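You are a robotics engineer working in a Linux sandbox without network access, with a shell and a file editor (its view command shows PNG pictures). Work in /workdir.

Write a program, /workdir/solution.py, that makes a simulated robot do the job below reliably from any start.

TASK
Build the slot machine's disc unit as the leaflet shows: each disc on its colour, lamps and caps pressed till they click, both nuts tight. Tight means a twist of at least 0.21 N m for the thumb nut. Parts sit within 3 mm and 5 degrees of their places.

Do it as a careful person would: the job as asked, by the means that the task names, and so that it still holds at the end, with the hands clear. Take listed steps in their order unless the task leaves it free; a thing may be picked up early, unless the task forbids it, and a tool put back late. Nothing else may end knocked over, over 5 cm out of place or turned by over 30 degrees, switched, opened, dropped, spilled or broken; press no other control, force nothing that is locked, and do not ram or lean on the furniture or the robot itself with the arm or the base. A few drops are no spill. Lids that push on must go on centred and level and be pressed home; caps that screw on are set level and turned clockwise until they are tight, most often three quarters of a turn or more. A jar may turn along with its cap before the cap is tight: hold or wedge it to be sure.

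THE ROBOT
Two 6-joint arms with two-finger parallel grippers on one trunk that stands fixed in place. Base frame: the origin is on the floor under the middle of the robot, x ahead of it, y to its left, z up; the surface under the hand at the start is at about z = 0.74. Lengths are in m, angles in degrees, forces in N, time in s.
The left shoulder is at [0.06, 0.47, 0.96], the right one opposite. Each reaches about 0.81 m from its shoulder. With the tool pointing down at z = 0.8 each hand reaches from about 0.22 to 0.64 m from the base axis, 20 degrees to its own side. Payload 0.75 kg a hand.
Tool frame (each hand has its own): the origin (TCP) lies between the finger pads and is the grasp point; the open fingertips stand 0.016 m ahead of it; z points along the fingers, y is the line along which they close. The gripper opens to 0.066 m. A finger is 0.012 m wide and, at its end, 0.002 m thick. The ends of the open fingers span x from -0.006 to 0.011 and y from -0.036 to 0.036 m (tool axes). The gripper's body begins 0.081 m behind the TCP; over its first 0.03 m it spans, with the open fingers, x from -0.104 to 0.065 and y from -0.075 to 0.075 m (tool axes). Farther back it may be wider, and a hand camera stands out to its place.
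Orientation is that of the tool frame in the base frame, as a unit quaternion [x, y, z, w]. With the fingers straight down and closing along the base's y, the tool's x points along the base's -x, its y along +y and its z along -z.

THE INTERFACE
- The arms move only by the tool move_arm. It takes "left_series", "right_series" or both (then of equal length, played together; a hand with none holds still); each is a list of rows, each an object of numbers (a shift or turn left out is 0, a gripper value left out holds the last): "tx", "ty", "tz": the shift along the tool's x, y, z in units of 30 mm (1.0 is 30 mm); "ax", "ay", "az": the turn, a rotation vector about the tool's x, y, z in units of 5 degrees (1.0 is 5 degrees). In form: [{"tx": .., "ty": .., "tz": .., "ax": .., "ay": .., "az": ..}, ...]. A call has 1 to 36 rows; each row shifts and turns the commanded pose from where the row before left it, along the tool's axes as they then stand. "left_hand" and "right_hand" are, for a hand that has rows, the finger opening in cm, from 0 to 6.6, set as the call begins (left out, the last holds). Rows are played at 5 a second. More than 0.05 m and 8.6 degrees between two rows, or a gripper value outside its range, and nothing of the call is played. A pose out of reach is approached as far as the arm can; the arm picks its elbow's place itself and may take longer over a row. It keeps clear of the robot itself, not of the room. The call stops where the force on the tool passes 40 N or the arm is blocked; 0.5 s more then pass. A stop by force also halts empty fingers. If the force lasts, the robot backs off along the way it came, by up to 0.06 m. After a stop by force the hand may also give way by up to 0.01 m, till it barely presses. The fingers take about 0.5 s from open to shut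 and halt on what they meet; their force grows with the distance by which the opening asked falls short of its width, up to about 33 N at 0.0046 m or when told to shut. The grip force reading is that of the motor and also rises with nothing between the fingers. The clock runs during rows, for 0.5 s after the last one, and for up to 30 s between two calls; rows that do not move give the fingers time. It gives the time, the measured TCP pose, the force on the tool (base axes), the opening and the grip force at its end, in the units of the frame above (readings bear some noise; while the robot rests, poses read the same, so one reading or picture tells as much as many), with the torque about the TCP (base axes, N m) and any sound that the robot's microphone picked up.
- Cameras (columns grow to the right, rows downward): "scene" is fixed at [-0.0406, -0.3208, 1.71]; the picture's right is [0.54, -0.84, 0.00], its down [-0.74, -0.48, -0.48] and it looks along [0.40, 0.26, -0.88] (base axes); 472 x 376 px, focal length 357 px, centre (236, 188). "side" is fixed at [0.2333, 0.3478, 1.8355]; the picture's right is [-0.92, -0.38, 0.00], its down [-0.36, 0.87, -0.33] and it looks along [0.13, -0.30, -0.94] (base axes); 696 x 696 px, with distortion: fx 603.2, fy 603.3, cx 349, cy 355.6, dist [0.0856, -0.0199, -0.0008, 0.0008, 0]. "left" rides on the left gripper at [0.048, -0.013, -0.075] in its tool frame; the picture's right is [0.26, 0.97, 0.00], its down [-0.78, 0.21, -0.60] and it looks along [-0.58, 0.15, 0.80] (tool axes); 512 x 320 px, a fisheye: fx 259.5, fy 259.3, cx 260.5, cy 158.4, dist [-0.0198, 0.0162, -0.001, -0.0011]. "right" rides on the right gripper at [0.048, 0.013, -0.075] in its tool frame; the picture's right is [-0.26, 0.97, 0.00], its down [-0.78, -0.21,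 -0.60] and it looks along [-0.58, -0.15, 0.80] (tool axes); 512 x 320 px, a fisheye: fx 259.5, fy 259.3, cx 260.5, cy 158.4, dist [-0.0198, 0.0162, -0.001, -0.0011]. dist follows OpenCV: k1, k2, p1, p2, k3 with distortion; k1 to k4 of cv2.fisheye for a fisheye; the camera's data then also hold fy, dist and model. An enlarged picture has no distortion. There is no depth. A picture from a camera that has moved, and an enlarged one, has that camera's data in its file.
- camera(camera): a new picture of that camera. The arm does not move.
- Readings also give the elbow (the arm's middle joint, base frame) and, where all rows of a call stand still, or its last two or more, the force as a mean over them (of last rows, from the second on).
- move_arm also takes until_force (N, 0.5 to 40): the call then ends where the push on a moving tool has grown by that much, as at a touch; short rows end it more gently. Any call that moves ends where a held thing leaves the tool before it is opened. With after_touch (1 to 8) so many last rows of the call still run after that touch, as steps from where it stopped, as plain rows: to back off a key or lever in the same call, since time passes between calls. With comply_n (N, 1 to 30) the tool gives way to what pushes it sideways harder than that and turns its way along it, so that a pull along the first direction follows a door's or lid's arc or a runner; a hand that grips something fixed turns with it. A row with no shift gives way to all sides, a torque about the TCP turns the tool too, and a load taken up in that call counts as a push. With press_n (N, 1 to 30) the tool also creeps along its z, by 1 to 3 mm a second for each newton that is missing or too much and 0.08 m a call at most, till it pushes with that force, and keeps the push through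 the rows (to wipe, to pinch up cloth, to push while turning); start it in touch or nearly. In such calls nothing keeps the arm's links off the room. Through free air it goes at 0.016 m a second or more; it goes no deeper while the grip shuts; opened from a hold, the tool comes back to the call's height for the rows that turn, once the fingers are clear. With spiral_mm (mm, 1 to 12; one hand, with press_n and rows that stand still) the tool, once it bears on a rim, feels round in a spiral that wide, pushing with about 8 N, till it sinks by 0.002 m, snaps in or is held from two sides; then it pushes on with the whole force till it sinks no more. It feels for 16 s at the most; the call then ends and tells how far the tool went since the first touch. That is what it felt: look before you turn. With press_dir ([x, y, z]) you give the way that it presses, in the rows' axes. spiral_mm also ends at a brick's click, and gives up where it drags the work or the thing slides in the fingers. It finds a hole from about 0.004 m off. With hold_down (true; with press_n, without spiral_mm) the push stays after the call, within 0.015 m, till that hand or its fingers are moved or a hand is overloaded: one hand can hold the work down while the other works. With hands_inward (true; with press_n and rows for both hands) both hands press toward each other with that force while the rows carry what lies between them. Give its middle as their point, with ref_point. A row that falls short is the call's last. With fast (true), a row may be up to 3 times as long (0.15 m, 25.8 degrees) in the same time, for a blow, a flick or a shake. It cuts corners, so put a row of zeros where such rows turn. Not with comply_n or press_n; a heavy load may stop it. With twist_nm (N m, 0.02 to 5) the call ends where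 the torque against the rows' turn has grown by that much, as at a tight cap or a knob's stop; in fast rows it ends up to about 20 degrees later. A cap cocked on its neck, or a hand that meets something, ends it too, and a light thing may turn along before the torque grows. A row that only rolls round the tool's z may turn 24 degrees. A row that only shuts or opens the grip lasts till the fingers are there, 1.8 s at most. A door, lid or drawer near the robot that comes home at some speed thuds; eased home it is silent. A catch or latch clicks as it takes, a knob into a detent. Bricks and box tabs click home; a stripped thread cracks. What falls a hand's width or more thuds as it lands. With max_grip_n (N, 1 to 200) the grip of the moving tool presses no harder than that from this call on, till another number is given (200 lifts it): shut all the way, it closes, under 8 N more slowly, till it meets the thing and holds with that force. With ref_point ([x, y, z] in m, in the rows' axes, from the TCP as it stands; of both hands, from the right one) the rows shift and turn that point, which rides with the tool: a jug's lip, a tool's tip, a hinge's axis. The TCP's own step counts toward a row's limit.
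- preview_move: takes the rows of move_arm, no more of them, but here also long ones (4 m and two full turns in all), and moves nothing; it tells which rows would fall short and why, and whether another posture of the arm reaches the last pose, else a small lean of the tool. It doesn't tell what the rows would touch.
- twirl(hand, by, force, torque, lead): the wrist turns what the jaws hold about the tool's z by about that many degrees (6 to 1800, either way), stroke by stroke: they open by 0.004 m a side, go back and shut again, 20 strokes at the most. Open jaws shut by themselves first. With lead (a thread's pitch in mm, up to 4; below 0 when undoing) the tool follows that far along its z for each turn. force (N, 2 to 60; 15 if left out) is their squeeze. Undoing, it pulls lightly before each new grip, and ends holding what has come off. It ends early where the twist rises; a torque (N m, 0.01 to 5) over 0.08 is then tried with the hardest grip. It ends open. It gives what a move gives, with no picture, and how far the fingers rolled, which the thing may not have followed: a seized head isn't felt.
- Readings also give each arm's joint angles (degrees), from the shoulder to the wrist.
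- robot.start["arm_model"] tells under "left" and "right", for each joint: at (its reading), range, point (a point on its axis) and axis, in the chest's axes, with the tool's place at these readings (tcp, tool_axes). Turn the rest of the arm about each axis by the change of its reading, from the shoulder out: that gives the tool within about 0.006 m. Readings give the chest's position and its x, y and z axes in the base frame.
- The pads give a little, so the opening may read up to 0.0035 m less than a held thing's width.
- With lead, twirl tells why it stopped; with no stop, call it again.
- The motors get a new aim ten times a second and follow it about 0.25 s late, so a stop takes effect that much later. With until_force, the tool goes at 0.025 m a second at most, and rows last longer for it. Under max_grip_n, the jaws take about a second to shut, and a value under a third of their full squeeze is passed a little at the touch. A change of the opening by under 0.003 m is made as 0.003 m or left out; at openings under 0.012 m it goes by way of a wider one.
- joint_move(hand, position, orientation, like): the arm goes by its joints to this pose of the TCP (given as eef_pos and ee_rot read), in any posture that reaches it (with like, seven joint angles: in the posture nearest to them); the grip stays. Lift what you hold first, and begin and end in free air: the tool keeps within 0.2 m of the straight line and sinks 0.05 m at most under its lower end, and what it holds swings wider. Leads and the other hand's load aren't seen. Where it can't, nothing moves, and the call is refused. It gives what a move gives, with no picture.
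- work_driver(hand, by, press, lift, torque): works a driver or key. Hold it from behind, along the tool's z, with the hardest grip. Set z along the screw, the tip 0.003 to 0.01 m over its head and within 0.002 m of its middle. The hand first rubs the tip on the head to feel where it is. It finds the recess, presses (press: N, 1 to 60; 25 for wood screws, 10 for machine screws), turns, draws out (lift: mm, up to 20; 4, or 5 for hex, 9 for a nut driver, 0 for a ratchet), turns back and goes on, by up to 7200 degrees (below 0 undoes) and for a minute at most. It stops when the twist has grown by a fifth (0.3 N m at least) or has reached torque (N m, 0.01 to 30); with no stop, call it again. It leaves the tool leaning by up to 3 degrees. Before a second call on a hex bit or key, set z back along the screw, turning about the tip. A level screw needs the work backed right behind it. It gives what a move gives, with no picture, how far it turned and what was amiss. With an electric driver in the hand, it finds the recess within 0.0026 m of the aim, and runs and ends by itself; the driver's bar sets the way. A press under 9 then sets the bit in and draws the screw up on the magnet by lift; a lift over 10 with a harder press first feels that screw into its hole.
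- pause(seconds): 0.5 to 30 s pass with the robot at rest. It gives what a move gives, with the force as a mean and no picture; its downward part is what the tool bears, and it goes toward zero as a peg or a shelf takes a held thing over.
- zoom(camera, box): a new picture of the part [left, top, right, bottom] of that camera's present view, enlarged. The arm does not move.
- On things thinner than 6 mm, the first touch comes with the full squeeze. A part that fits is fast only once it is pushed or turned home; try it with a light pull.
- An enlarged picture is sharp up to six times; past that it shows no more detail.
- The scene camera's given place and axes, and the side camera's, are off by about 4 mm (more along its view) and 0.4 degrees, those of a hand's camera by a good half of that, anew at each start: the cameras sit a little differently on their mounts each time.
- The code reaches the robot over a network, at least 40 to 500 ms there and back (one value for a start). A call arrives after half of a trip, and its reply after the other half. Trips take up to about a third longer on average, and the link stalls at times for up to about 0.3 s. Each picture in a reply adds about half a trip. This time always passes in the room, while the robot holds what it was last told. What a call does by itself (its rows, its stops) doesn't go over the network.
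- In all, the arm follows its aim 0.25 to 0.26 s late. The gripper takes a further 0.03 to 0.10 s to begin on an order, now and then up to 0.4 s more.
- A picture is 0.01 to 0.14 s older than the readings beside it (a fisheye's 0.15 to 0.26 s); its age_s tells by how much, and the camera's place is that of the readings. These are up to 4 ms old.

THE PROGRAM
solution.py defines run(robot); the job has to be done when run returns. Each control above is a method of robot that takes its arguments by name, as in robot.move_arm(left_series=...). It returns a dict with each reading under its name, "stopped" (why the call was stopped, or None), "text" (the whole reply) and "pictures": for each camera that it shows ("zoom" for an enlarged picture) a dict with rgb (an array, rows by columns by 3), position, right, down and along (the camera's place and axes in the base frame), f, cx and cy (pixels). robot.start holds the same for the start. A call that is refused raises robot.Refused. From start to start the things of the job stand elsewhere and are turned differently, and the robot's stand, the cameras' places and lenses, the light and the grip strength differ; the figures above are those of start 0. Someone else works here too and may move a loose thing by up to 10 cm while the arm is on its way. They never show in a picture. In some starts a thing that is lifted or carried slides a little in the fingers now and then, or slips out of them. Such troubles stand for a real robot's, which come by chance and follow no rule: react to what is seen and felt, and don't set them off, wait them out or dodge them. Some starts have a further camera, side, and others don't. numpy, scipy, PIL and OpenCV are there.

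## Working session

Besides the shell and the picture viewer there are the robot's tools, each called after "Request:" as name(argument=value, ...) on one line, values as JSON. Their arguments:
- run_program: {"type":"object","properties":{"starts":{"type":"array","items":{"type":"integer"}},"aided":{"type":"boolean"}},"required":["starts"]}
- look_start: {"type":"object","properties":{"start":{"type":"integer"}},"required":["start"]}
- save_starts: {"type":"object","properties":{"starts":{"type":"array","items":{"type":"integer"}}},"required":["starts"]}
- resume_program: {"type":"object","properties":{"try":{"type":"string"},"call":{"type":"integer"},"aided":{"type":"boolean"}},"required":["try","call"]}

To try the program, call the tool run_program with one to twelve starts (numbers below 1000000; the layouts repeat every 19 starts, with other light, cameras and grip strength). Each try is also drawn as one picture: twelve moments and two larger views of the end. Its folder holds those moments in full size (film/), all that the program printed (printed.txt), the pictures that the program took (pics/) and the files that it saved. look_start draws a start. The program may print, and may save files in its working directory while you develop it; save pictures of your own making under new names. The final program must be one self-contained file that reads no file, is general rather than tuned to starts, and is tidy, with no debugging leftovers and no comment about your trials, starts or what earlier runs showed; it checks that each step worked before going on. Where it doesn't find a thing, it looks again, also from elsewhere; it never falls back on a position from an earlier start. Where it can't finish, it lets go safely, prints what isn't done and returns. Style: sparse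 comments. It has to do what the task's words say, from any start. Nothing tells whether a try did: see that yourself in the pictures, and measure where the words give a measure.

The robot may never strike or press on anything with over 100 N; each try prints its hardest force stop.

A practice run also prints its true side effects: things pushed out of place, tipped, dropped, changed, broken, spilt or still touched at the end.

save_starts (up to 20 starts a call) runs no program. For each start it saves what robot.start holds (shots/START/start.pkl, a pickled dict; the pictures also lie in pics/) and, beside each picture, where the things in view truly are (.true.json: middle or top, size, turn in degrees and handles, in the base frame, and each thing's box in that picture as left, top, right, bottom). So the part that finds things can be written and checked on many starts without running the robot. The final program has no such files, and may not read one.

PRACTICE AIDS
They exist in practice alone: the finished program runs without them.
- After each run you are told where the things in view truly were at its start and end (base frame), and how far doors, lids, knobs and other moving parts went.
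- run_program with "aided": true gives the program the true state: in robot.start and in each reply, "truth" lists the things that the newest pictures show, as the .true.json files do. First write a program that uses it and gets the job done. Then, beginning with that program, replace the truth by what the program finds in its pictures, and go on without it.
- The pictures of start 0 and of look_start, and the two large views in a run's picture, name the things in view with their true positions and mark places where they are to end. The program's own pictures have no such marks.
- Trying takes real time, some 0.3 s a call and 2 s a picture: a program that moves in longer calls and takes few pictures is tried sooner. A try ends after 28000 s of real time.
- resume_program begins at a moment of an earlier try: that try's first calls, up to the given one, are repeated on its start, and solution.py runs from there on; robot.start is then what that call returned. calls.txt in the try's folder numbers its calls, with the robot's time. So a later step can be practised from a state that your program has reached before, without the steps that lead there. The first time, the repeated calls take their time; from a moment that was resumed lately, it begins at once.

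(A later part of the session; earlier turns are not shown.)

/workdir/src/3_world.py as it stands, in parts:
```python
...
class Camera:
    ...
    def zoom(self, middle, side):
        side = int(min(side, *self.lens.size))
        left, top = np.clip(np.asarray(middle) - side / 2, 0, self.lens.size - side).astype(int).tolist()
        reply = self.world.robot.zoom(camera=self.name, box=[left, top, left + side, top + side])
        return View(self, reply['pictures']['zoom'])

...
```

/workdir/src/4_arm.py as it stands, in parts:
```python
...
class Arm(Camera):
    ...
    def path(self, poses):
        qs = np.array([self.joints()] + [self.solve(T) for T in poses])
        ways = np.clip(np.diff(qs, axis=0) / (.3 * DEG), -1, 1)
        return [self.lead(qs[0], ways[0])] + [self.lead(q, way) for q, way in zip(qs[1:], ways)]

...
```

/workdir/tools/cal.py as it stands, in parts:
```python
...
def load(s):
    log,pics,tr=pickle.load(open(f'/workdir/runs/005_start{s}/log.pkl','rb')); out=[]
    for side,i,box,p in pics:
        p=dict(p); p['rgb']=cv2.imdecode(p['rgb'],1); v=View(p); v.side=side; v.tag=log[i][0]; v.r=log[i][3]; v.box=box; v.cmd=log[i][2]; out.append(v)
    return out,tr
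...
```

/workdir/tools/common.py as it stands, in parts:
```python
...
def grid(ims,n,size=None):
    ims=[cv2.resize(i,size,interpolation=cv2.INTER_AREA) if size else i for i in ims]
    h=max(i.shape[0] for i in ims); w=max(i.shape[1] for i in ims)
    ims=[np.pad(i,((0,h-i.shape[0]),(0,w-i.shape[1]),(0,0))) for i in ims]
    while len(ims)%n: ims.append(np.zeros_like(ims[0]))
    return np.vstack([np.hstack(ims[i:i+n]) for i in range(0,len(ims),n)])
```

```bash
cd /workdir && cat tools/exp5.py src/dev.py tools/modes.py tools/common.py build.sh
```

```text
def run(robot):
    try: exp(Spy(robot))
    finally: pickle.dump(DEV.calls, open('calls.pkl', 'wb'))
def exp(robot):
    mode = MODES[np.argmin([norm(np.array(robot.start['left_eef_pos']) - m[0]) for m in MODES])][1]
    w = World(robot); L, R = Arm(w, 'left'), Arm(w, 'right')
    names = {'disc chassis': 'chassis', 'fruit disc': 'disc', 'window bar': 'bar', 'spacer': 'spacer', 'lamp': 'lamp', 'hub cap': 'cap', 'thumb nut': 'nut'}
    home = lambda a: tool_at(np.array([.33, .42 * a.sign, 1.0]), -a.sign * .2)
    for a in (L, R): a.jump(a.solve(home(a)))
    tr = robot.camera(camera='scene')['truth'] + robot.camera(camera='side')['truth']
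    for t in tr:
        if t['name'] in names and not any(norm(u.place()[:2] - t['centre'][:2]) < .01 for u in w.things):
            k = names[t['name']]
            w.things.append(Thing(w, KINDS[k], pose(rz(t['yaw'] * DEG), [*t['centre'][:2], PLATE_Z if k == 'chassis' else t['foot_top_z'][0]]), sigmas((5, 5, .3), (.1, .1, 2 if k in ('chassis', 'bar') else .01))))
    of = lambda k: [t for t in w.things if t.kind.name == k and not t.parent]
    ch = of('chassis')[0]; bar = of('bar')[0]
    sg = -np.sign(ch.pose()[1, 0])
    for a in (L, R):
        for o in (.03, .066):
            a.grip(o); a.fingers.kind.shape = finger_shape(a['grip_width']); w.see(a.zoom((256, 120), 200), a.fingers, blocked=False)
        for x, z, dy, tilt in ((.13, .92, 0, .15), (.11, .87, .7, .3)):
            p = apply(ch.pose(), (-a.sign * sg * x, 0, 0)) - (.02, 0, 0); p[2] = z
            a.travel(tool_at(p, a.bearing(p), tilt) @ pose(rz(dy * a.sign))); w.see(a.glance(), ch)
        a.travel(home(a))
    def refind(a, t):
        c = [u for u in DEV.truth if names.get(u['name']) == t.kind.name and not any(o is not t and norm(o.place()[:2] - u['centre'][:2]) < .01 for o in w.things)]
        u = min(c, key=lambda u: norm(t.place()[:2] - u['centre'][:2])); log('MOVED', t, t.place() * 1e3, u)
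        t.reset(pose(rz(u['yaw'] * DEG), [*u['centre'][:2], u['foot_top_z'][0]]), sigmas((5, 5, .3), (.1, .1, 1)))
    def pick(a, t, tilt, pad=PAD):
        k = t.kind
        G = lambda: tool_at(t.place() + UP * k.hold, a.bearing(t.place()), tilt, pad)
        for i in range(2):
            a.travel(raised(G(), .04), opening=k.width + .018)
            if w.see(a.look_at(t.place(), k.radius + .025), t): break
            a.travel(home(a)); robot.camera(camera='side'); refind(a, t)
        approach({a: (G(), pad)}, k.height - k.hold + .008, .0012)
        w.see(a.look_at(t.place() + UP * k.hold, k.radius + .02), t)
        a.grip(0, 8, 6); a.grip(0); log('hard', a['grip_width'], a['grasp_force'])
        t.attach(a, sigmas(.7, (1.5, 1.5, .01))); log('held', t.local()[:3, 3] / MM, t.local()[:3, 2] / DEG)
    def rel(t): return (inv(ch.pose()) @ t.pose())
    def state(a, t, tag, p=(0, 0, 0)):
        log(tag, apply(rel(t), p) / MM, rel(t)[:2, 2] / DEG, 'F', a['force'], 'M', a['moment'] * 100, 'lag', (a.aim - a.joints()) / DEG, 'w %.1f' % (a['grip_width'] * 1e3))
    def both(a, t):
        v = a.glance(220 if t.kind.name != 'disc' else 320); w.see(v, t, sigmas(.7, (1.5, 1.5, 0))); w.see(v, ch, sigmas((.5, .5, 0), (0, 0, .1)), score=.5)
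    def put(a, t, x, y, top, seat, tilt):
        def G(z):
            p = apply(ch.pose(), np.array([x, y, z]) * MM); H = t.local()
            Rt = tool_at(p, a.bearing(p) * .6, tilt)[:3, :3]; Rt = swing(Rt @ H[:3, 2], ch.pose()[:3, 2]) @ Rt
            return pose(Rt, p - Rt @ H[:3, 3])
        foot = lambda: t.local()[:3, 3]
        a.travel(G(top + 20)); both(a, t)
        for i in range(4):
            approach({a: (G(top + 2), foot())}, .01, .0005); both(a, t); state(a, t, 'above')
            if a.miss(G(top + 2), foot()) > .0008 + .0002 * i: continue
            sink({a: .006}); state(a, t, 'in')
            if rel(t)[2, 3] / MM < top - 2: break
        n = int((rel(t)[2, 3] / MM - seat + 3) / 13) + 1; d = (rel(t)[2, 3] - (seat - 3) * MM) / n
        for i in range(n): sink({a: d}); state(a, t, 'down')
        both(a, t); state(a, t, 'seen')
    def press(a, t):
        c = w.clicks
        for n in (8, 15, 22, 29):
            w.do('move_arm', **{a.name + '_series': [{}] * 10}, press_n=n, press_dir=(-a.pose()[2, :3]).tolist()); state(a, t, 'press %d' % n)
            if w.clicks > c: break
        a.relax(); both(a, t); state(a, t, 'relaxed')
    def leave(a, t):
        t.attach(ch, sigmas(1, (1.5, 1.5, .01))); a.grip(t.kind.width + .012); a.go(raised(a.pose(), .04)); both(a, t); state(a, t, 'left')
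    near = lambda k, a: min(of(k), key=lambda t: abs(norm(t.place() - a.shoulder) - .45))
    if mode == 'A':
        t = near('lamp', R); pick(R, t, 0); put(R, t, 110 * sg, PIN_Y, PIN_TOP, 1.2, 0); press(R, t); leave(R, t)
        t = near('lamp', R); pick(R, t, .25); put(R, t, 0, PIN_Y, PIN_TOP, 1.2, .25); press(R, t); leave(R, t); R.travel(home(R))
        t = near('disc', L); pick(L, t, .35); put(L, t, 0, AXLE_Y, AXLE_TOP, 10.5, .35); leave(L, t); L.travel(home(L))
        t = near('cap', R); pick(R, t, .25); put(R, t, 0, AXLE_Y, AXLE_TOP, 41, .25); press(R, t); leave(R, t); R.travel(home(R))
        return
    t = near('spacer', R); pick(R, t, 0); put(R, t, 185 * sg, PIN_Y, STUD_TOP, 0, 0); leave(R, t)
    t = near('spacer', R); pick(R, t, 0)
    x = min((-.15, -.075, -.035, .035, .075, .15), key=lambda x: abs(apply(bar.pose(), (x, 0, 0))[1]))
    def S(z):
        p = apply(bar.pose(), (x, 0, .006 + z)); H = t.local(); Rt = tool_at(p, R.bearing(p))[:3, :3]; Rt = swing(Rt @ H[:3, 2], UP) @ Rt
        return pose(Rt, p - Rt @ H[:3, 3])
    R.travel(S(.05)); v = R.glance(320); w.see(v, t, sigmas(.7, (1.5, 1.5, 0))); w.see(v, bar)
    approach({R: (S(.002), t.local()[:3, 3])}, .01, .002); sink({R: .004}); log('on bar', (inv(bar.pose()) @ t.pose())[:3, 3] / MM, R['force'])
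    t.attach(None, sigmas(1, (.1, .1, .01))); R.grip(.036); R.travel(home(R))
    pick(L, t, 0); put(L, t, -185 * sg, PIN_Y, STUD_TOP, 0, 0); leave(L, t)
    ends = {a: a.sign * np.sign(bar.pose()[1, 0]) for a in (L, R)}
    GB = lambda a: tool_at(apply(bar.pose(), (ends[a] * .17, 0, .003)), heading(-ends[a] * bar.pose()[:3, 0]))
    for a in (L, R): a.travel(raised(GB(a), .04), opening=.056); w.see(a.glance(), bar, sigmas((3, 3, 0), (0, 0, 1)))
    for a in (L, R): approach({a: (GB(a), PAD)}, .012, .001); w.see(a.glance(), bar)
    for f, n in ((8, 6), (200, 4)): play({L: [], R: []}, n, left_hand=0, right_hand=0, max_grip_n=f); log('bar grip', L['grip_width'], R['grip_width'], L['grasp_force'], R['grasp_force'])
    B0 = bar.pose(); w.things.remove(bar)
    held = {a: Thing(w, bar.kind, inv(a.pose()) @ B0, sigmas(.7, 1), a) for a in (L, R)}
    hole = {a: np.array([ends[a] * .185, 0, 0]) for a in (L, R)}
    flip = rz(0 if B0[:3, 0] @ ch.pose()[:3, 0] > 0 else np.pi)
    B = lambda z: ch.pose() @ pose(flip, np.array([0, PIN_Y, z]) * MM)
    def carry(*Bs): play({a: a.path([X @ inv(held[a].local()) for X in Bs]) for a in held})
    def look(tag):
        for a in held:
            v = a.glance(); w.things.append(held[a]); w.see(v, held[a], sigmas(.7, 1)); w.see(v, ch, sigmas((.5, .5, 0), (0, 0, .1)), score=.5); w.things.pop()
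        st(tag)
    def st(tag):
        for a in held: state(a, held[a], tag, hole[a])
    up = raised(B0, .1)
    carry(raised(B0, .03), up, *[blend(up, B(82), s) for s in np.linspace(0, 1, 9)[1:]], B(66)); look('over')
    for a in held: a.jump(a.aim)
    goals = lambda z: {a: (B(z) @ inv(held[a].local()), apply(held[a].local(), hole[a])) for a in held}
    for i in range(4):
        approach(goals(STUD_TOP + 2.5), .01, .0009); look('above')
        sink({L: .007, R: .007}); st('in')
        if max(apply(rel(held[a]), hole[a])[2] for a in held) < (STUD_TOP - 2) * MM: break
    for i in range(2): sink({L: .0085, R: .0085}); st('down')
    look('seated'); play({L: [], R: []}, 4, left_hand=4.8, right_hand=4.8)
    bar.reset(inv(ch.pose()) @ B(28), sigmas(1, .3), ch); w.things.append(bar)
    for a in held: a.go(raised(a.pose(), .05)); both(a, bar); state(a, bar, 'left')
    L.travel(home(L))
    a = R; t = near('nut', R); pick(R, t, 0, PAD * (0, 1, 1)); put(R, t, 185 * sg, PIN_Y, STUD_TOP, 42, 0)
    for i in range(10):
        by = 150 * DEG - a.joints()[5]; n = int(by / (15 * DEG)) + 1
        r = w.do('move_arm', right_series=[{'az': by / n / (5 * DEG), 'tz': by / n / 6.28 * 1.25 / 30}] * n + [{}] * 2, twist_nm=.2, max_grip_n=15)
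        state(a, t, 'stroke %.0f' % (a.joints()[5] / DEG))
        if r['stopped']:
            for f in (15, 200):
                a.grip(0, f)
                for k in range(6):
                    w.do('move_arm', right_series=[{'az': .6}, {}, {}]); state(a, t, 'tight %.1f' % (a.joints()[5] / DEG))
            break
        t.attach(ch, sigmas(.5, (.5, .5, .01))); w.do('move_arm', right_series=[{}] * 3, right_hand=3.8); a.relax()
        both(a, t); state(a, t, 'open')
        G = tool_at(t.place() + UP * t.kind.hold, a.bearing(t.place()) + 150 * DEG, 0, PAD * (0, 1, 1))
        approach({a: (G, PAD)}, .012, .0007); a.grip(0, 8, 6); a.grip(0, 15); t.attach(a, sigmas(.5, (.5, .5, .01)))
    a.relax(); leave(R, t); R.travel(home(R))
MODES = [([0.3458, 0.0672, 0.9644], 'A'), ([0.348, 0.0512, 0.9643], 'A'), ([0.3519, -0.0027, 0.9637], 'B'), ([0.3476, 0.0607, 1.0208], 'B')]


import pickle, time, traceback
np.set_printoptions(precision=1, suppress=True, linewidth=200)
U = np.array([1e3] * 3 + [57.3] * 3)
DEV = SimpleNamespace(n=0, calls=[], fits={}, world=None)
class Spy:
    def __init__(s, robot): s.r = robot; s.start = robot.start; s.Refused = robot.Refused
    def __getattr__(s, name):
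        def call(**k):
            try: r = getattr(s.r, name)(**k)
            except s.Refused as e: print('REFUSED', name, e); raise
            DEV.n += 1
            DEV.truth = r.get('truth') or getattr(DEV, 'truth', None)
            odd = {a: b for a, b in r.items() if b and a not in ('text', 't', 'pictures', 'truth', 'taken') and not a.startswith(('left_', 'right_', 'chest')) and 'joints allow' not in a and 'times; it has' not in a and 'stops so far' not in a}
            if odd: log('ODD', name, odd)
            if name != 'zoom': DEV.calls.append((DEV.n, name, k, {a: b for a, b in r.items() if a not in ('pictures', 'text', 'truth')}))
            return r
        return call
def log(*a): print('#%d t%.0f' % (DEV.n, DEV.calls[-1][3].get('t', 0) if DEV.calls else 0), *a, file=open('log.txt', 'a'))
_match = World.match
def match(self, view, thing, doubt=None, blocked=True):
    f = _match(self, view, thing, doubt, blocked)
    if f.count:
        log('   fit', view.n, thing, '%.2f n%d s%.1f' % (f.score, f.count, f.surprise), f.x * U)
        if not hasattr(view, 'drawn'): view.drawn = np.ascontiguousarray((255 * (view.rgb[..., ::-1] / 255.) ** .8).astype(np.uint8))
        for p, g in zip(f.uv, f.good): cv2.circle(view.drawn, tuple(int(v) for v in np.rint(p.clip(-999, 999) * 8)), 4, (0, 255, 0) if g else (0, 0, 255), -1, cv2.LINE_AA, 3)
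        cv2.imwrite('v%04d.jpg' % view.n, view.drawn)
    else: log('   fit', view.n, thing, 'nothing', f.total)
    return f
World.match = match
_view = View.__init__
def view_init(self, *a): _view(self, *a); self.n = DEV.n
View.__init__ = view_init
_approach = approach
def approach(goals, *a, **k):
    n = DEV.n; ok = _approach(goals, *a, **k)
    log('   approach', (DEV.n - n) // 3, ok, *[(apply(arm.pose(), p) - apply(T, p)) * 1e3 for arm, (T, p) in goals.items()])
    return ok
if 'run' in globals():
    _run = run
    def run(robot):
        t = time.process_time()
        try: _run(Spy(robot))
        finally:
            pickle.dump(DEV.calls, open('calls.pkl', 'wb')); log('cpu', time.process_time() - t)
import sys; sys.path.insert(0,'/workdir/tools')
from common import *
print('MODES =',[(list(start(int(a.split(':')[0]))['left_eef_pos']),a.split(':')[1]) for a in sys.argv[1:]])
import json,pickle,glob,numpy as np,cv2
def truth(s):
    seen=[]
    for f in sorted(glob.glob(f'/workdir/shots/{s}/pics/*.true.json')):
        for t in json.load(open(f))['things']:
            if not any(u['name']==t['name'] and np.allclose(u['centre'],t['centre'],atol=.002) for u in seen): seen.append(t)
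    return seen
def start(s): return pickle.load(open(f'/workdir/shots/{s}/start.pkl','rb'))
def grid(ims,n,size=None):
    ims=[cv2.resize(i,size,interpolation=cv2.INTER_AREA) if size else i for i in ims]
    h=max(i.shape[0] for i in ims); w=max(i.shape[1] for i in ims)
    ims=[np.pad(i,((0,h-i.shape[0]),(0,w-i.shape[1]),(0,0))) for i in ims]
    while len(ims)%n: ims.append(np.zeros_like(ims[0]))
    return np.vstack([np.hstack(ims[i:i+n]) for i in range(0,len(ims),n)])
#!/bin/sh
cd /workdir; cat src/[1-9]_*.py "$@" > solution.py; python3 -c "import solution"
```

```bash
cd /workdir && ls runs/ && ls runs/010_start9 | head -30 && grep -v "   fit" runs/010_start9/log.txt | tail -48 | cut -c1-230 && tail -45 runs/010_start9/calls.txt | cut -c1-150
```

```text
002_start0
003_start0
004_start9
005_start1
005_start4
005_start7
006_start17
007_start1
007_start2
007_start3
008_start1
008_start2
008_start3
009_start1
009_start2
009_start3
009_start4
010_start12
010_start17
010_start4
010_start9
calls.pkl
calls.txt
film
film.png
log.txt
pics
printed.txt
solution.py
v0006.jpg
v0008.jpg
v0010.jpg
v0012.jpg
v0015.jpg
v0017.jpg
v0019.jpg
v0021.jpg
v0024.jpg
v0028.jpg
v0032.jpg
v0042.jpg
v0048.jpg
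v0051.jpg
v0053.jpg
v0057.jpg
v0061.jpg
v0069.jpg
v0073.jpg
v0077.jpg
v0087.jpg
v0093.jpg
#154 t243 above [185.8 -31.7  47.5] [-0.3  0. ] F [2.1 0.5 1.9] M [-8.  3. 12.] lag [ 0.1 -0.4 -0.1  0.4 -0.1  0.2] w 26.8
#163 t255    approach 3 True [ 0.5 -0.1 -0.1]
#164 t255 above [184.8 -30.3  49.2] [ 0.1 -0.4] F [0.1 1.1 2.4] M [-11.   2.   6.] lag [ 0.2 -0.4 -0.1  0.2  0.   0.2] w 26.8
#173 t266    approach 3 True [-0.2  0.3 -0.6]
#174 t266 above [184.9 -31.8  48. ] [-0.1  0.2] F [0.4 0.6 1.6] M [-8.  1.  1.] lag [ 0.1 -0.5 -0.1  0.1 -0.1 -0.1] w 26.8
#175 t268 in [185.2 -31.6  42.5] [-0.1  0.2] F [1.7 0.8 3.1] M [-5.  5. -7.] lag [ 0.2 -0.5 -0.1  0.1 -0.1 -0. ] w 26.8
#176 t269 down [185.1 -31.4  42.4] [-0.1  0.2] F [ 0.1 -0.3  8.9] M [-12.  18.  -2.] lag [ 0.2 -0.1  0.1  0.1 -0.6 -0. ] w 26.8
#177 t269 seen [185.1 -31.5  42.5] [-0.2  0.2] F [ 0.1 -0.3  8.9] M [-12.  18.  -2.] lag [ 0.2 -0.1  0.1  0.1 -0.6 -0. ] w 26.8
#178 t275 stroke 150 [185.2 -31.9  40.9] [ 0.2 -0.4] F [-0.1 -1.8  2.1] M [ 18. -20.  10.] lag [   0.    -0.3    0.     0.1    0.6 -129.3] w 26.8
#181 t278 open [185.3 -31.7  42.3] [-0.3  0.1] F [-0.2  0.1 -0.9] M [10. -1.  0.] lag [-0.1 -1.1 -0.7 -0.   0.1 -0. ] w 38.0
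#184 t286    approach 1 True [ 0.3 -0.5  0.8]
#187 t298 stroke 149 [185.4 -31.   41.5] [-0.3 -0.3] F [-1.4 -2.3  2.8] M [ -3. -14.   9.] lag [   0.2   -0.5   -0.3    0.2    0.3 -295.4] w 27.3
#190 t301 open [185.1 -31.   41.1] [-0.  0.] F [-1.5 -2.2 -1.8] M [ 9. -3. -1.] lag [-0.1 -1.1 -0.7  0.1 -0.  -0.2] w 38.2
#196 t312    approach 2 True [ 0.6 -0.   0.1]
#199 t325 stroke 150 [184.2 -31.2  39.9] [0.  0.1] F [ 0.  -0.6  3.8] M [-5. 15.  7.] lag [   0.    -0.5   -0.2    0.1    0.3 -296.1] w 27.3
#202 t328 open [185.1 -31.5  40.2] [-0.1  0.1] F [-1.9  0.  -0.3] M [ 7. -2. -2.] lag [-0.1 -1.1 -0.6 -0.1  0.   0. ] w 38.2
#205 t336    approach 1 True [-0.1 -0.5  0.3]
#208 t349 stroke 150 [184.9 -31.2  39.1] [-0.   0.1] F [2.7 1.4 8.4] M [-15.  11.  11.] lag [   0.2   -0.6   -0.2    0.2    0.2 -296. ] w 26.8
#211 t352 open [185.  -31.4  39. ] [-0.   0.1] F [-2.  -0.8 -0.2] M [ 7. -5. -3.] lag [-0.1 -1.  -0.7  0.1  0.1 -0. ] w 37.7
#214 t360    approach 1 True [-0.1  0.2 -0.2]
#217 t370 stroke 149 [184.6 -31.7  37.8] [-0.1  0.2] F [-3.7 -4.5  3.8] M [ 7. -9. 10.] lag [   0.2   -0.6   -0.2    0.1    0.2 -295.8] w 27.0
#220 t373 open [185.  -31.4  38.1] [-0.1  0.2] F [-0.9 -1.6 -0.3] M [10. -4. -2.] lag [-0.1 -1.1 -0.5  0.  -0.  -0. ] w 38.2
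#223 t381    approach 1 True [0.1 0.2 0.4]
#226 t394 stroke 150 [185.  -31.3  37. ] [-0.   0.2] F [-0.9 -1.6  3.1] M [12. -4. 12.] lag [   0.2   -0.6   -0.2    0.1    0.2 -296.5] w 27.3
#229 t398 open [185.  -31.4  37.1] [-0.2  0.1] F [-1.5 -0.4 -0.7] M [ 3.  1. -7.] lag [-0.1 -1.1 -0.5  0.  -0.1  0. ] w 38.2
#232 t405    approach 1 True [-0.2 -0.3  0.3]
#235 t418 stroke 150 [184.4 -31.2  35.9] [-0.2  0.3] F [ 0.3 -0.9  5.5] M [ 4. -7. 16.] lag [   0.2   -0.8   -0.     0.1   -0.1 -296.1] w 27.3
#238 t421 open [184.3 -30.3  36. ] [-0.1  0. ] F [-1.2 -0.3 -0.8] M [-4. -5.  6.] lag [-0.2 -1.1 -0.4 -0.2 -0.3  0. ] w 38.2
#241 t429    approach 1 True [ 0.1  0.2 -0.3]
#244 t440 stroke 150 [180.9 -31.5  35.3] [ 0.4 -0.3] F [0.5 0.8 0.6] M [-4.  2. 25.] lag [  -0.2   -0.7   -0.2    0.3    0.7 -295.8] w 26.8
#247 t442 open [185.  -31.4  35.5] [0.2 0.2] F [-0.6 -1.2 -0.9] M [ 2. -5.  5.] lag [-0.2 -1.1 -0.5 -0.  -0.  -0.1] w 37.7
#250 t450    approach 1 True [ 0.   0.3 -0.3]
#253 t455 ODD move_arm {'stopped': 'stopped in row 22 (right hand): the held thing left the tool; the commanded pose is now the measured one', 'stopped in row 22 (right hand)': 'the held thing left the tool; the commanded pose is 
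#253 t464 stroke 150 [169.1 -33.6  37.1] [ 2.1 -1. ] F [1.5 2.3 0.1] M [-3. 13.  2.] lag [  -1.1   -0.7    0.5   -0.3    1.9 -296.5] w 0.0
#255 t468 tight 152.9 [169.  -34.2  37.1] [ 2.2 -0.9] F [1.1 1.2 0. ] M [-1.  7.  3.] lag [  -1.1   -0.7    0.4   -0.4    2.  -299.2] w 0.0
#256 t469 tight 155.6 [168.5 -34.1  36.6] [ 2.4 -1. ] F [ 4.3  3.7 -0.4] M [-9.  4.  9.] lag [  -1.1   -0.7    0.3   -0.4    2.2 -301.9] w 0.0
#257 t471 tight 158.8 [168.7 -33.5  36.4] [ 2.4 -1.2] F [5.6 3.5 0.3] M [-6. 10.  6.] lag [  -1.1   -0.7    0.3   -0.3    2.4 -305.1] w 0.0
#258 t472 tight 161.4 [168.7 -33.8  36.6] [ 2.3 -0.9] F [-1.4 -2.1 -0.3] M [ 4. -8. 14.] lag [  -1.1   -0.8    0.4   -0.5    2.1 -307.8] w 0.0
#259 t474 tight 164.8 [168.7 -33.5  36.9] [ 2.3 -1. ] F [-2.4 -2.5 -1. ] M [12. -4. 10.] lag [  -1.1   -0.8    0.5   -0.4    2.1 -311.1] w 0.0
#260 t475 tight 167.9 [168.8 -33.1  37.2] [ 2.3 -1. ] F [-3.1 -2.2 -0.3] M [12. -8.  9.] lag [  -1.1   -0.7    0.5   -0.4    2.  -314.2] w 0.0
#262 t479 tight 170.7 [168.7 -32.9  37.4] [ 2.4 -1.1] F [-1.8 -3.   0. ] M [ 2. -8. 17.] lag [  -1.1   -0.7    0.4   -0.4    2.2 -317. ] w 0.0
#263 t480 tight 173.5 [168.6 -32.7  37.7] [ 2.4 -1.1] F [-1.3 -2.7 -1.5] M [-2. -4. 14.] lag [  -1.    -0.7    0.6   -0.4    2.  -319.8] w 0.0
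#264 t482 tight 174.6 [168.3 -32.6  37.6] [ 2.8 -0.6] F [-1.1 -0.8 -1.4] M [-7.  0. 11.] lag [  -0.7   -0.8    0.7   -1.2    2.  -320.9] w 0.0
#265 t482 ODD move_arm {'right hand out of reach, approached as far as the arm can': 'row 1 (row 1: joint 6 at its end (1 is at the shoulder); short by 0.002 m and 4.0 degrees)'}
#265 t483 tight 174.6 [168.3 -32.6  37.6] [ 2.8 -0.6] F [-1.3 -1.  -0.5] M [-7.  3. 13.] lag [  -0.7   -0.8    0.7   -1.2    2.  -320.9] w 0.0
#266 t484 tight 175.2 [168.3 -32.5  37.7] [ 3.2 -0.3] F [-1.7 -1.8  0. ] M [ 2. -5.  7.] lag [  -0.5   -0.7    0.5   -1.7    2.2 -321.5] w 0.0
#267 t486 tight 175.1 [168.2 -32.6  37.7] [3.5 0.2] F [-2.1 -1.7 -0.2] M [  5. -15.   8.] lag [  -0.3   -0.8    0.7   -2.5    2.  -321.4] w 0.0
#271 t491 left [168.2 -32.5  37.7] [3.5 0.2] F [-0.4 -0.5 -3.4] M [ 5. -5.  5.] lag [-0.1 -1.8 -1.5 -0.4  0.5  0.5] w 40.0
228 397.5 s joint_move
229 397.9 s zoom
230 403.0 s joint_move
231 404.2 s joint_move
232 405.3 s joint_move
233 408.2 s move_arm
234 409.9 s move_arm
235 418.4 s move_arm
236 420.1 s move_arm
237 421.3 s joint_move
238 421.6 s zoom
239 426.8 s joint_move
240 428.0 s joint_move
241 429.1 s joint_move
242 432.1 s move_arm
243 433.8 s move_arm
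244 439.5 s move_arm
245 441.2 s move_arm
246 442.4 s joint_move
247 442.8 s zoom
248 448.0 s joint_move
249 449.2 s joint_move
250 450.3 s joint_move
251 453.0 s move_arm
252 454.7 s move_arm
253 464.5 s move_arm
254 466.3 s move_arm
255 467.8 s move_arm
256 469.3 s move_arm
257 470.8 s move_arm
258 472.3 s move_arm
259 473.9 s move_arm
260 475.4 s move_arm
261 477.1 s move_arm
262 478.6 s move_arm
263 480.1 s move_arm
264 481.6 s move_arm
265 482.8 s move_arm
266 484.4 s move_arm
267 485.9 s move_arm
268 487.1 s joint_move
269 489.0 s move_arm
270 490.8 s move_arm
271 491.2 s zoom
272 498.2 s move_arm
```

```bash
cd /workdir && cat runs/010_start9/printed.txt | cut -c1-600 | tail; awk -F' ' '{n=substr($1,2)+0; if(n>=226 && n<=253) print}' runs/010_start9/log.txt | cut -c1-200; python3 -c "
import pickle
c=pickle.load(open('runs/010_start9/calls.pkl','rb'))
for n,name,k,r in c:
    if n in (235,244): print(n,name,{a:b for a,b in r.items() if not a.startswith('left')})
"
```

```text
#226 t394 stroke 150 [185.  -31.3  37. ] [-0.   0.2] F [-0.9 -1.6  3.1] M [12. -4. 12.] lag [   0.2   -0.6   -0.2    0.1    0.2 -296.5] w 27.3
#229 t398    fit 229 nut 1.00 n128 s0.2 [-0.   0.1  0.2 -0.1  0.2 -0. ]
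#229 t398    fit 229 chassis 1.00 n24 s0.1 [-0.1 -0.  -0.  -0.   0.   0. ]
#229 t398 open [185.  -31.4  37.1] [-0.2  0.1] F [-1.5 -0.4 -0.7] M [ 3.  1. -7.] lag [-0.1 -1.1 -0.5  0.  -0.1  0. ] w 38.2
#232 t405    approach 1 True [-0.2 -0.3  0.3]
#235 t418 stroke 150 [184.4 -31.2  35.9] [-0.2  0.3] F [ 0.3 -0.9  5.5] M [ 4. -7. 16.] lag [   0.2   -0.8   -0.     0.1   -0.1 -296.1] w 27.3
#238 t421    fit 238 nut 0.99 n129 s1.0 [-0.9 -0.4  0.2 -0.2  0.2  0. ]
#238 t421    fit 238 chassis 0.95 n21 s1.7 [-0.9  0.   0.   0.   0.  -0. ]
#238 t421 open [184.3 -30.3  36. ] [-0.1  0. ] F [-1.2 -0.3 -0.8] M [-4. -5.  6.] lag [-0.2 -1.1 -0.4 -0.2 -0.3  0. ] w 38.2
#241 t429    approach 1 True [ 0.1  0.2 -0.3]
#244 t440 stroke 150 [180.9 -31.5  35.3] [ 0.4 -0.3] F [0.5 0.8 0.6] M [-4.  2. 25.] lag [  -0.2   -0.7   -0.2    0.3    0.7 -295.8] w 26.8
#247 t442    fit 247 nut 1.00 n129 s4.1 [ 3.1  3.   0.1 -0.2 -0.5  0. ]
#247 t442    fit 247 chassis 1.00 n32 s0.5 [ 0.3 -0.  -0.  -0.  -0.  -0. ]
#247 t442 open [185.  -31.4  35.5] [0.2 0.2] F [-0.6 -1.2 -0.9] M [ 2. -5.  5.] lag [-0.2 -1.1 -0.5 -0.  -0.  -0.1] w 37.7
#250 t450    approach 1 True [ 0.   0.3 -0.3]
#253 t455 ODD move_arm {'stopped': 'stopped in row 22 (right hand): the held thing left the tool; the commanded pose is now the measured one', 'stopped in row 22 (right hand)': 'the held thing left th
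#253 t464 stroke 150 [169.1 -33.6  37.1] [ 2.1 -1. ] F [1.5 2.3 0.1] M [-3. 13.  2.] lag [  -1.1   -0.7    0.5   -0.3    1.9 -296.5] w 0.0
235 move_arm {'stopped': None, 't': 418.4, 'right_eef_pos': [0.4177, -0.1544, 0.8232], 'right_ee_rot': [0.809, 0.588, 0.009, 0.003], 'right_force': [0.3, -0.9, 5.5], 'right_mean force': [0.96, 0.28, 5.97], 'right_moment': [0.04, -0.07, 0.16], 'right_grip_width': 0.0273, 'right_grasp_force': 13.5, 'right_joint angles': [41.6, 33.6, 0.0, 87.3, -0.5, 58.0, 149.8], 'right_elbow': [0.2208, -0.3271, 1.177], "right joints allow a turn about the tool's z of": [20.0, -320.0], 'chest position': [0.0001, -0.0, 0.96], 'chest axes': [[1.0, 0.0, 0.0002], [0.0, 1.0, 0.0], [-0.0002, 0.0, 1.0]]}
244 move_arm {'stopped': None, 't': 439.5, 'right_eef_pos': [0.4182, -0.1499, 0.8225], 'right_ee_rot': [0.805, 0.593, 0.016, 0.003], 'right_force': [0.5, 0.8, 0.6], 'right_mean force': [2.62, 1.66, 0.69], 'right_moment': [-0.04, 0.02, 0.25], 'right_grip_width': 0.0268, 'right_grasp_force': 13.3, 'right_joint angles': [41.9, 33.8, 0.0, 87.1, -0.5, 57.2, 149.4], 'right_elbow': [0.221, -0.3248, 1.176], "right joints allow a turn about the tool's z of": [20.0, -320.0], 'chest position': [0.0004, 0.0001, 0.96], 'chest axes': [[1.0, 0.0, -0.0002], [0.0, 1.0, -0.0001], [0.0002, 0.0001, 1.0]]}
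```

```bash
cd /workdir && python3 -c "
import sys; sys.path.insert(0,'tools')
from common import *
ims=[cv2.imread('runs/010_start9/v%04d.jpg'%n) for n in (177,238,247,271)]
cv2.imwrite('/tmp/a.png',grid(ims,2,(440,440)))"
```

```text
(no output)
```

View /tmp/a.png

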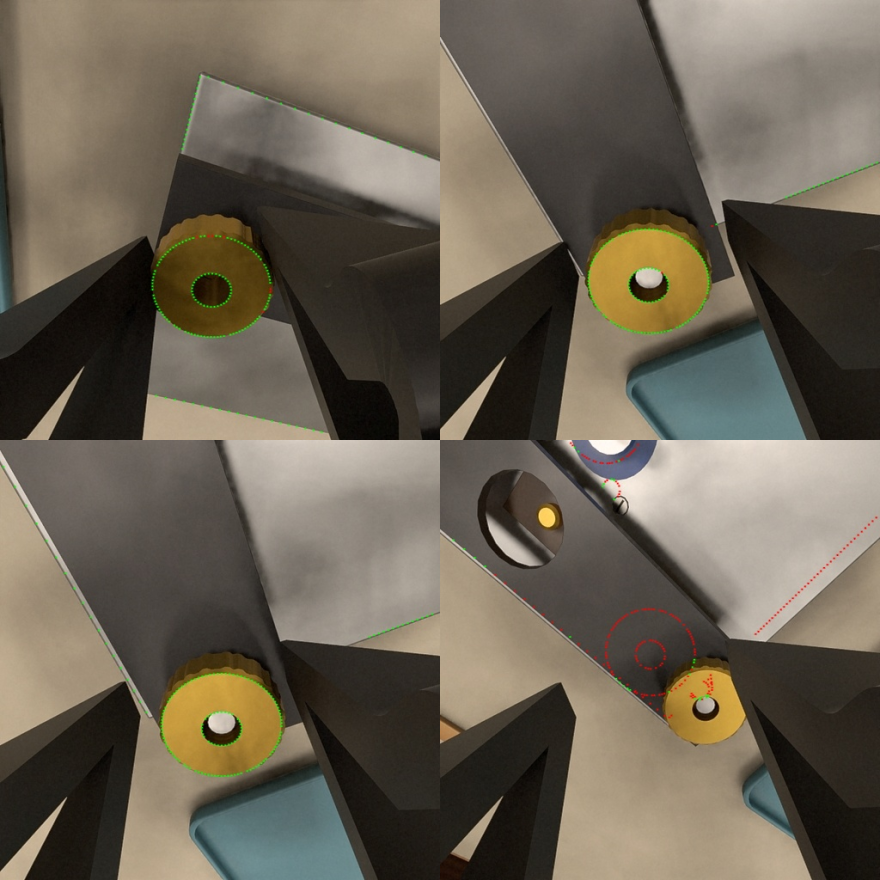

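```bash
cd /workdir && cat > solution.py <<'EOF'
import numpy as np
def run(robot):
    def show(tag, r):
        tr = robot.zoom(camera='right', box=[130,0,390,260])['truth']
        nut = [t for t in tr if t['name']=='thumb nut' and t['centre'][2]>.8]
        ch = [t for t in tr if t['name']=='disc chassis']
        print(tag, 'j6', r['right_joint angles'][6], 'p', r['right_eef_pos'], 'F', r['right_force'], 'M', r['right_moment'], 'g', r['right_grasp_force'], [(t['centre'], t['yaw']) for t in nut+ch], r['stopped'], r.get('heard'))
    r = robot.move_arm(right_series=[{}]*3, right_hand=0, max_grip_n=200); show('grip', r)
    for i in range(26):
        r = robot.move_arm(right_series=[{'az':1, 'tz':5/360*1.25/30}]*2+[{}]*2); show(i, r)
        if r['right_moment'][2] > .55: break
    for i in range(8):
        r = robot.move_arm(right_series=[{'az':-.5}]+[{}]*2); show(-i, r)
EOF
```

```text
(no output)
```

Request:
resume_program(try="010_start9", call=243, aided=true)

```text
start 9: the program ran to its end; ended at 515 s after 70 calls; force stops 0; side effects: reel nut0 is still touched; picture: runs/011_start9/film.png
truly, at the start (base frame, m): disc chassis middle [0.474, 0.023, 0.781], turned -98.0 degrees; fruit disc middle [0.3, 0.458, 0.755], turned 107.0 degrees; fruit disc middle [0.374, 0.312, 0.755], turned 93.0 degrees; fruit disc middle [0.615, 0.343, 0.755], turned -134.0 degrees; window bar middle [0.298, 0.037, 0.757], turned -96.0 degrees; spacer middle [0.441, -0.281, 0.758], turned -93.0 degrees; spacer middle [0.435, -0.384, 0.758], turned -93.0 degrees; lamp middle [0.541, -0.286, 0.753], turned -93.0 degrees; hub cap middle [0.491, -0.283, 0.752], turned -93.0 degrees; lamp middle [0.538, -0.338, 0.753], turned -93.0 degrees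; hub cap middle [0.488, -0.335, 0.752], turned -93.0 degrees; lamp middle [0.535, -0.39, 0.753], turned -93.0 degrees; hub cap middle [0.485, -0.387, 0.752], turned -93.0 degrees; thumb nut middle [0.391, -0.278, 0.751], turned -93.0 degrees; thumb nut middle [0.385, -0.381, 0.751], turned -93.0 degrees; wooden rest middle [0.298, 0.037, 0.747], turned -96.0 degrees
truly, at the end (base frame, m): disc chassis middle [0.474, 0.023, 0.781], turned -98.0 degrees; fruit disc middle [0.3, 0.458, 0.755], turned 107.0 degrees; fruit disc middle [0.374, 0.312, 0.755], turned 93.0 degrees; fruit disc middle [0.615, 0.343, 0.755], turned -134.0 degrees; window bar middle [0.443, 0.028, 0.804], turned -98.0 degrees; spacer middle [0.468, 0.211, 0.787], turned -1.0 degrees; spacer middle [0.419, -0.155, 0.787], turned -84.0 degrees; lamp middle [0.541, -0.286, 0.753], turned -93.0 degrees; hub cap middle [0.491, -0.283, 0.752], turned -93.0 degrees; lamp middle [0.538, -0.338, 0.753], turned -93.0 degrees; hub cap middle [0.488, -0.335, 0.752], turned -93.0 degrees; lamp middle [0.535, -0.39, 0.753], turned -93.0 degrees; hub cap middle [0.485, -0.387, 0.752], turned -93.0 degrees; thumb nut middle [0.418, -0.156, 0.815], turned -62.0 degrees; thumb nut middle [0.385, -0.381, 0.751], turned -93.0 degrees; parts tray middle [0.463, -0.334, 0.746], turned -93.0 degrees
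, 0.815], -11.0), ([0.474, 0.023, 0.781], -98.0)] None None
19 j6 53.5 p [0.4171, -0.1532, 0.8227] F [0.3, -2.1, 1.5] M [0.06, 0.03, 0.04] g 22.6 [([0.418, -0.156, 0.815], -21.0), ([0.474, 0.023, 0.781], -98.0)] None None
20 j6 63.7 p [0.4171, -0.153, 0.8226] F [1.2, 0.8, 2.1] M [0.0, 0.1, 0.1] g 22.4 [([0.418, -0.156, 0.815], -31.0), ([0.474, 0.023, 0.781], -98.0)] None None
21 j6 73.3 p [0.4171, -0.1529, 0.8226] F [1.9, 1.2, 0.4] M [-0.14, 0.05, 0.11] g 22.5 [([0.418, -0.156, 0.815], -41.0), ([0.474, 0.023, 0.781], -98.0)] None None
22 j6 83.7 p [0.4172, -0.1528, 0.8226] F [1.1, 2.2, 2.0] M [-0.06, 0.18, 0.07] g 22.3 [([0.418, -0.156, 0.815], -51.0), ([0.474, 0.023, 0.781], -98.0)] None None
23 j6 93.1 p [0.4173, -0.1529, 0.8223] F [1.9, 0.7, 3.4] M [-0.14, 0.03, 0.16] g 22.2 [([0.418, -0.156, 0.815], -61.0), ([0.474, 0.023, 0.781], -98.0)] None None
24 j6 103.0 p [0.4174, -0.1528, 0.8223] F [2.3, 1.4, 2.5] M [-0.17, 0.04, 0.14] g 22.2 [([0.418, -0.156, 0.815], -71.0), ([0.474, 0.023, 0.781], -98.0)] None None
25 j6 112.9 p [0.4174, -0.1527, 0.8223] F [2.5, 1.6, 1.0] M [-0.08, 0.08, 0.18] g 22.2 [([0.418, -0.156, 0.814], -80.0), ([0.474, 0.023, 0.781], -98.0)] None None
0 j6 111.9 p [0.4175, -0.1527, 0.8223] F [1.2, 1.2, 2.8] M [-0.05, 0.18, -0.14] g 22.3 [([0.418, -0.156, 0.814], -79.0), ([0.474, 0.023, 0.781], -98.0)] None None
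-1 j6 109.2 p [0.4174, -0.1528, 0.8223] F [-2.5, -1.6, 0.2] M [0.08, -0.27, -0.09] g 22.7 [([0.418, -0.156, 0.814], -77.0), ([0.474, 0.023, 0.781], -98.0)] None None
-2 j6 106.7 p [0.4174, -0.1528, 0.8223] F [2.5, 1.5, 1.5] M [-0.06, 0.17, -0.12] g 23.0 [([0.418, -0.156, 0.814], -74.0), ([0.474, 0.023, 0.781], -98.0)] None None
-3 j6 104.3 p [0.4174, -0.1528, 0.8223] F [4.5, 3.1, 4.6] M [-0.08, 0.13, -0.14] g 22.3 [([0.418, -0.156, 0.814], -72.0), ([0.474, 0.023, 0.781], -98.0)] None None
-4 j6 101.8 p [0.4174, -0.1528, 0.8223] F [1.2, 2.0, 3.8] M [0.04, -0.07, -0.09] g 22.0 [([0.418, -0.156, 0.815], -70.0), ([0.474, 0.023, 0.781], -98.0)] None None
-5 j6 99.3 p [0.4174, -0.1528, 0.8223] F [0.6, 0.6, 4.4] M [0.02, -0.13, -0.08] g 22.3 [([0.418, -0.156, 0.815], -67.0), ([0.474, 0.023, 0.781], -98.0)] None None
-6 j6 96.6 p [0.4174, -0.1528, 0.8222] F [1.5, 1.5, 3.8] M [0.06, -0.07, -0.12] g 22.7 [([0.418, -0.156, 0.815], -64.0), ([0.474, 0.023, 0.781], -98.0)] None None
-7 j6 94.4 p [0.4174, -0.1528, 0.8223] F [5.3, 4.5, 5.5] M [-0.13, 0.1, -0.11] g 22.9 [([0.418, -0.156, 0.815], -62.0), ([0.474, 0.023, 0.781], -98.0)] None None
```

```bash
cd /workdir && cut -c1-110 runs/011_start9/printed.txt | head -20 | awk '{print $1,$3,$13,$14,$15}' | tr '\n' ';'; sed -n 295,298p runs/011_start9/calls.txt; cat > solution.py <<'EOF'
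import numpy as np
def run(robot):
    def show(tag, r):
        tr = robot.zoom(camera='right', box=[130,0,390,260])['truth']
        nut = [t for t in tr if t['name']=='thumb nut' and t['centre'][2]>.8]
        ch = [t for t in tr if t['name']=='disc chassis']
        ms = [robot.pause(seconds=.5)['right_moment'][2] for i in range(3)]
        print(tag, r['right_joint angles'][6], r['right_eef_pos'], r['right_force'], r['right_moment'], ms, [(t['centre'][:2], t['yaw']) for t in nut], r['stopped'] or '', r.get('heard') or '', file=open('log.txt','a'))
        return np.mean(ms)
    for i in range(11):
        r = robot.move_arm(right_series=[{'az':1}]+[{}]*2)
        if show(i, r) > .55: break
    r = robot.move_arm(right_series=[{'az':-.4}]+[{}]*2); show('back', r)
    robot.move_arm(right_series=[{}]*3, right_hand=3.8)
    robot.move_arm(right_series=[{'az':-3}]*4+[{}])
    robot.move_arm(right_series=[{}]*6, right_hand=0, max_grip_n=8)
    r = robot.move_arm(right_series=[{}]*3, right_hand=0, max_grip_n=200); show('regrip', r)
    for i in range(11):
        r = robot.move_arm(right_series=[{'az':1}]+[{}]*2)
        if show(i, r) > .55: break
    print(robot.pause(seconds=1)['text'])
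EOF
```

```text
grip -146.4 [0.22, -0.09, 0.07];0 -136.3 [0.26, -0.1, 0.11];1 -127.1 [0.11, -0.16, 0.14];2 -117.0 [0.09, -0.21, 0.13];3 -106.7 [0.16, -0.23, 0.16];4 -96.9 [-0.01, 0.02, 0.12];5 -86.6 [0.0, -0.04, 0.12];6 -76.3 [0.08, 0.05, 0.11];7 -66.8 [-0.02, -0.17, 0.13];8 -56.9 [-0.03, -0.12, 0.08];9 -46.5 [0.01, 0.02, 0.15];10 -36.6 [0.02, 0.0, 0.14];11 -27.0 [0.07, 0.02, 0.16];12 -16.5 [0.18, 0.05, 0.09];13 -6.4 [0.12, 0.04, 0.11];14 3.6 [0.14, 0.06, 0.12];15 13.7 [0.15, 0.03, 0.09];16 23.2 [0.11, 0.1, 0.1];17 33.4 [0.16, 0.11, 0.09];18 43.6 [0.05, 0.08, 0.09];295 494.9 s zoom
296 496.9 s move_arm
297 497.2 s zoom
298 498.9 s move_arm
```

Request:
resume_program(try="011_start9", call=297, aided=true)

```text
start 9: the program ran to its end; ended at 661 s after 124 calls; force stops 0; side effects: reel nut0 is still touched; picture: runs/012_start9/film.png
truly, at the start (base frame, m): disc chassis middle [0.474, 0.023, 0.781], turned -98.0 degrees; fruit disc middle [0.3, 0.458, 0.755], turned 107.0 degrees; fruit disc middle [0.374, 0.312, 0.755], turned 93.0 degrees; fruit disc middle [0.615, 0.343, 0.755], turned -134.0 degrees; window bar middle [0.298, 0.037, 0.757], turned -96.0 degrees; spacer middle [0.441, -0.281, 0.758], turned -93.0 degrees; spacer middle [0.435, -0.384, 0.758], turned -93.0 degrees; lamp middle [0.541, -0.286, 0.753], turned -93.0 degrees; hub cap middle [0.491, -0.283, 0.752], turned -93.0 degrees; lamp middle [0.538, -0.338, 0.753], turned -93.0 degrees; hub cap middle [0.488, -0.335, 0.752], turned -93.0 degrees; lamp middle [0.535, -0.39, 0.753], turned -93.0 degrees; hub cap middle [0.485, -0.387, 0.752], turned -93.0 degrees; thumb nut middle [0.391, -0.278, 0.751], turned -93.0 degrees; thumb nut middle [0.385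, -0.381, 0.751], turned -93.0 degrees; wooden rest middle [0.298, 0.037, 0.747], turned -96.0 degrees
truly, at the end (base frame, m): disc chassis middle [0.472, 0.022, 0.781], turned -98.0 degrees; fruit disc middle [0.3, 0.458, 0.755], turned 107.0 degrees; fruit disc middle [0.374, 0.312, 0.755], turned 93.0 degrees; fruit disc middle [0.615, 0.343, 0.755], turned -134.0 degrees; window bar middle [0.442, 0.027, 0.804], turned -98.0 degrees; spacer middle [0.415, -0.156, 0.787], turned -85.0 degrees; lamp middle [0.541, -0.286, 0.753], turned -93.0 degrees; hub cap middle [0.491, -0.283, 0.752], turned -93.0 degrees; lamp middle [0.538, -0.338, 0.753], turned -93.0 degrees; hub cap middle [0.488, -0.335, 0.752], turned -93.0 degrees; lamp middle [0.535, -0.39, 0.753], turned -93.0 degrees; hub cap middle [0.485, -0.387, 0.752], turned -93.0 degrees; thumb nut middle [0.415, -0.157, 0.814], turned -111.0 degrees; thumb nut middle [0.385, -0.381, 0.751], turned -93.0 degrees; parts tray middle [0.463, -0.334, 0.746], turned -93.0 degrees; wooden rest middle [0.298, 0.037, 0.747], turned -96.0 degrees
t: 661.1
left_eef_pos: [0.3372, 0.4138, 1.0132]
left_ee_rot: [0.077, 0.996, -0.035, 0.006]
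left_force: [2.3, -1.4, 0.2]
left_mean force: [2.53, -0.58, 0.37]
left_moment: [0.06, -0.05, -0.08]
left_grip_width: 0.0484
left_grasp_force: 0.1
left_joint angles: [8.6, -14.3, 0.0, 114.4, 4.0, 78.9, -1.0]
left_elbow: [0.044, 0.4722, 1.2649]
right_eef_pos: [0.4184, -0.1442, 0.8228]
right_ee_rot: [0.861, 0.508, 0.023, -0.004]
right_force: [6.5, 7.0, -0.1]
right_mean force: [5.8, 6.87, 0.12]
right_moment: [0.17, -0.03, 0.19]
right_grip_width: 0.0226
right_grasp_force: 18.8
right_joint angles: [42.3, 33.9, 0.0, 86.8, 0.0, 56.6, 161.2]
right_elbow: [0.2209, -0.3239, 1.1759]
chest position: [0.0004, 0.0001, 0.96]
chest axes: [[1.0, 0.0, -0.0002], [0.0, 1.0, -0.0002], [0.0002, 0.0002, 1.0]]
```

```bash
cd /workdir && cat runs/012_start9/log.txt
```

```text
0 118.4 [0.4175, -0.1525, 0.8224] [1.6, 1.7, 2.0] [-0.03, 0.25, 0.09] [0.11, 0.09, 0.09] [([0.418, -0.156], -86.0)]  
1 123.0 [0.4176, -0.1524, 0.8224] [2.8, 1.7, 0.3] [-0.13, -0.06, 0.19] [0.17, 0.16, 0.16] [([0.418, -0.156], -91.0)]  
2 128.3 [0.4177, -0.1525, 0.8223] [2.7, 1.6, 4.8] [0.17, -0.07, 0.14] [0.12, 0.13, 0.11] [([0.418, -0.156], -96.0)]  
3 132.6 [0.4176, -0.1525, 0.8223] [1.2, 0.1, 1.7] [-0.09, -0.14, 0.3] [0.21, 0.17, 0.17] [([0.418, -0.156], -100.0)]  
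4 137.9 [0.4177, -0.1526, 0.8223] [0.3, 0.4, 1.8] [0.11, -0.01, 0.33] [0.21, 0.19, 0.19] [([0.418, -0.156], -104.0)]  
5 142.8 [0.4178, -0.1524, 0.8224] [2.9, 1.1, 1.8] [-0.05, 0.08, 0.35] [0.21, 0.21, 0.17] [([0.418, -0.156], -107.0)]  
6 148.1 [0.4179, -0.1517, 0.8224] [1.4, 1.1, -0.4] [0.02, 0.14, 0.36] [0.21, 0.19, 0.18] [([0.418, -0.156], -108.0)]  
7 153.0 [0.4185, -0.151, 0.8224] [5.2, 3.8, -0.1] [-0.09, 0.03, 0.2] [0.18, 0.19, 0.17] [([0.418, -0.156], -108.0)]  
8 158.4 [0.4186, -0.1498, 0.8223] [1.8, 2.4, 0.2] [0.01, 0.08, 0.22] [0.23, 0.18, 0.14] [([0.418, -0.156], -108.0)]  
9 162.5 [0.4191, -0.1493, 0.8224] [5.0, 2.9, -0.3] [-0.01, -0.11, 0.34] [0.24, 0.26, 0.24] [([0.418, -0.156], -109.0)]  
10 168.0 [0.4192, -0.1485, 0.8223] [2.3, 1.7, 0.7] [0.31, -0.13, 0.36] [0.25, 0.24, 0.23] [([0.417, -0.156], -109.0)]  
back 167.3 [0.4191, -0.1483, 0.8224] [3.0, 3.3, -0.2] [0.21, -0.19, -0.08] [-0.04, -0.04, 0.0] [([0.417, -0.156], -109.0)]  
regrip 106.9 [0.4151, -0.151, 0.8221] [-0.4, -0.4, 1.4] [0.07, -0.08, -0.06] [-0.06, -0.05, -0.07] [([0.417, -0.156], -109.0)]  
0 110.9 [0.4155, -0.1515, 0.8222] [-0.1, -0.8, 1.2] [0.07, -0.12, 0.29] [0.21, 0.19, 0.17] [([0.417, -0.156], -109.0)]  
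1 115.8 [0.4156, -0.1515, 0.8222] [0.4, -0.4, 1.9] [-0.1, -0.09, 0.4] [0.26, 0.27, 0.22] [([0.417, -0.156], -110.0)]  
2 120.6 [0.4152, -0.1506, 0.8223] [0.0, 0.2, 1.6] [-0.11, 0.0, 0.33] [0.27, 0.25, 0.22] [([0.417, -0.156], -110.0)]  
3 126.1 [0.4152, -0.1492, 0.8223] [2.8, 4.5, 0.2] [-0.01, 0.17, 0.23] [0.17, 0.18, 0.15] [([0.417, -0.156], -111.0)]  
4 131.1 [0.4159, -0.1482, 0.8222] [2.0, 2.0, 0.2] [-0.05, 0.11, 0.27] [0.16, 0.19, 0.11] [([0.417, -0.156], -111.0)]  
5 135.8 [0.4161, -0.1474, 0.8223] [-1.5, -0.4, 0.1] [0.14, -0.15, 0.31] [0.24, 0.21, 0.22] [([0.417, -0.156], -111.0)]  
6 141.0 [0.4166, -0.1467, 0.8225] [0.2, 1.4, 0.3] [-0.03, 0.11, 0.2] [0.17, 0.1, 0.15] [([0.417, -0.156], -111.0)]  
7 145.8 [0.4172, -0.1459, 0.8225] [3.1, 3.7, 0.9] [0.04, 0.16, 0.31] [0.26, 0.24, 0.21] [([0.417, -0.156], -111.0)]  
8 151.1 [0.4178, -0.1453, 0.8226] [3.2, 3.5, -0.3] [0.2, -0.17, 0.19] [0.13, 0.13, 0.16] [([0.416, -0.156], -111.0)]  
9 156.0 [0.4178, -0.1448, 0.8228] [4.5, 5.2, 0.0] [0.13, 0.03, 0.17] [0.16, 0.12, 0.07] [([0.415, -0.156], -111.0)]  
10 161.0 [0.4183, -0.1442, 0.8228] [7.2, 7.2, -0.1] [-0.01, 0.14, 0.31] [0.28, 0.2, 0.2] [([0.415, -0.157], -111.0)]  
```

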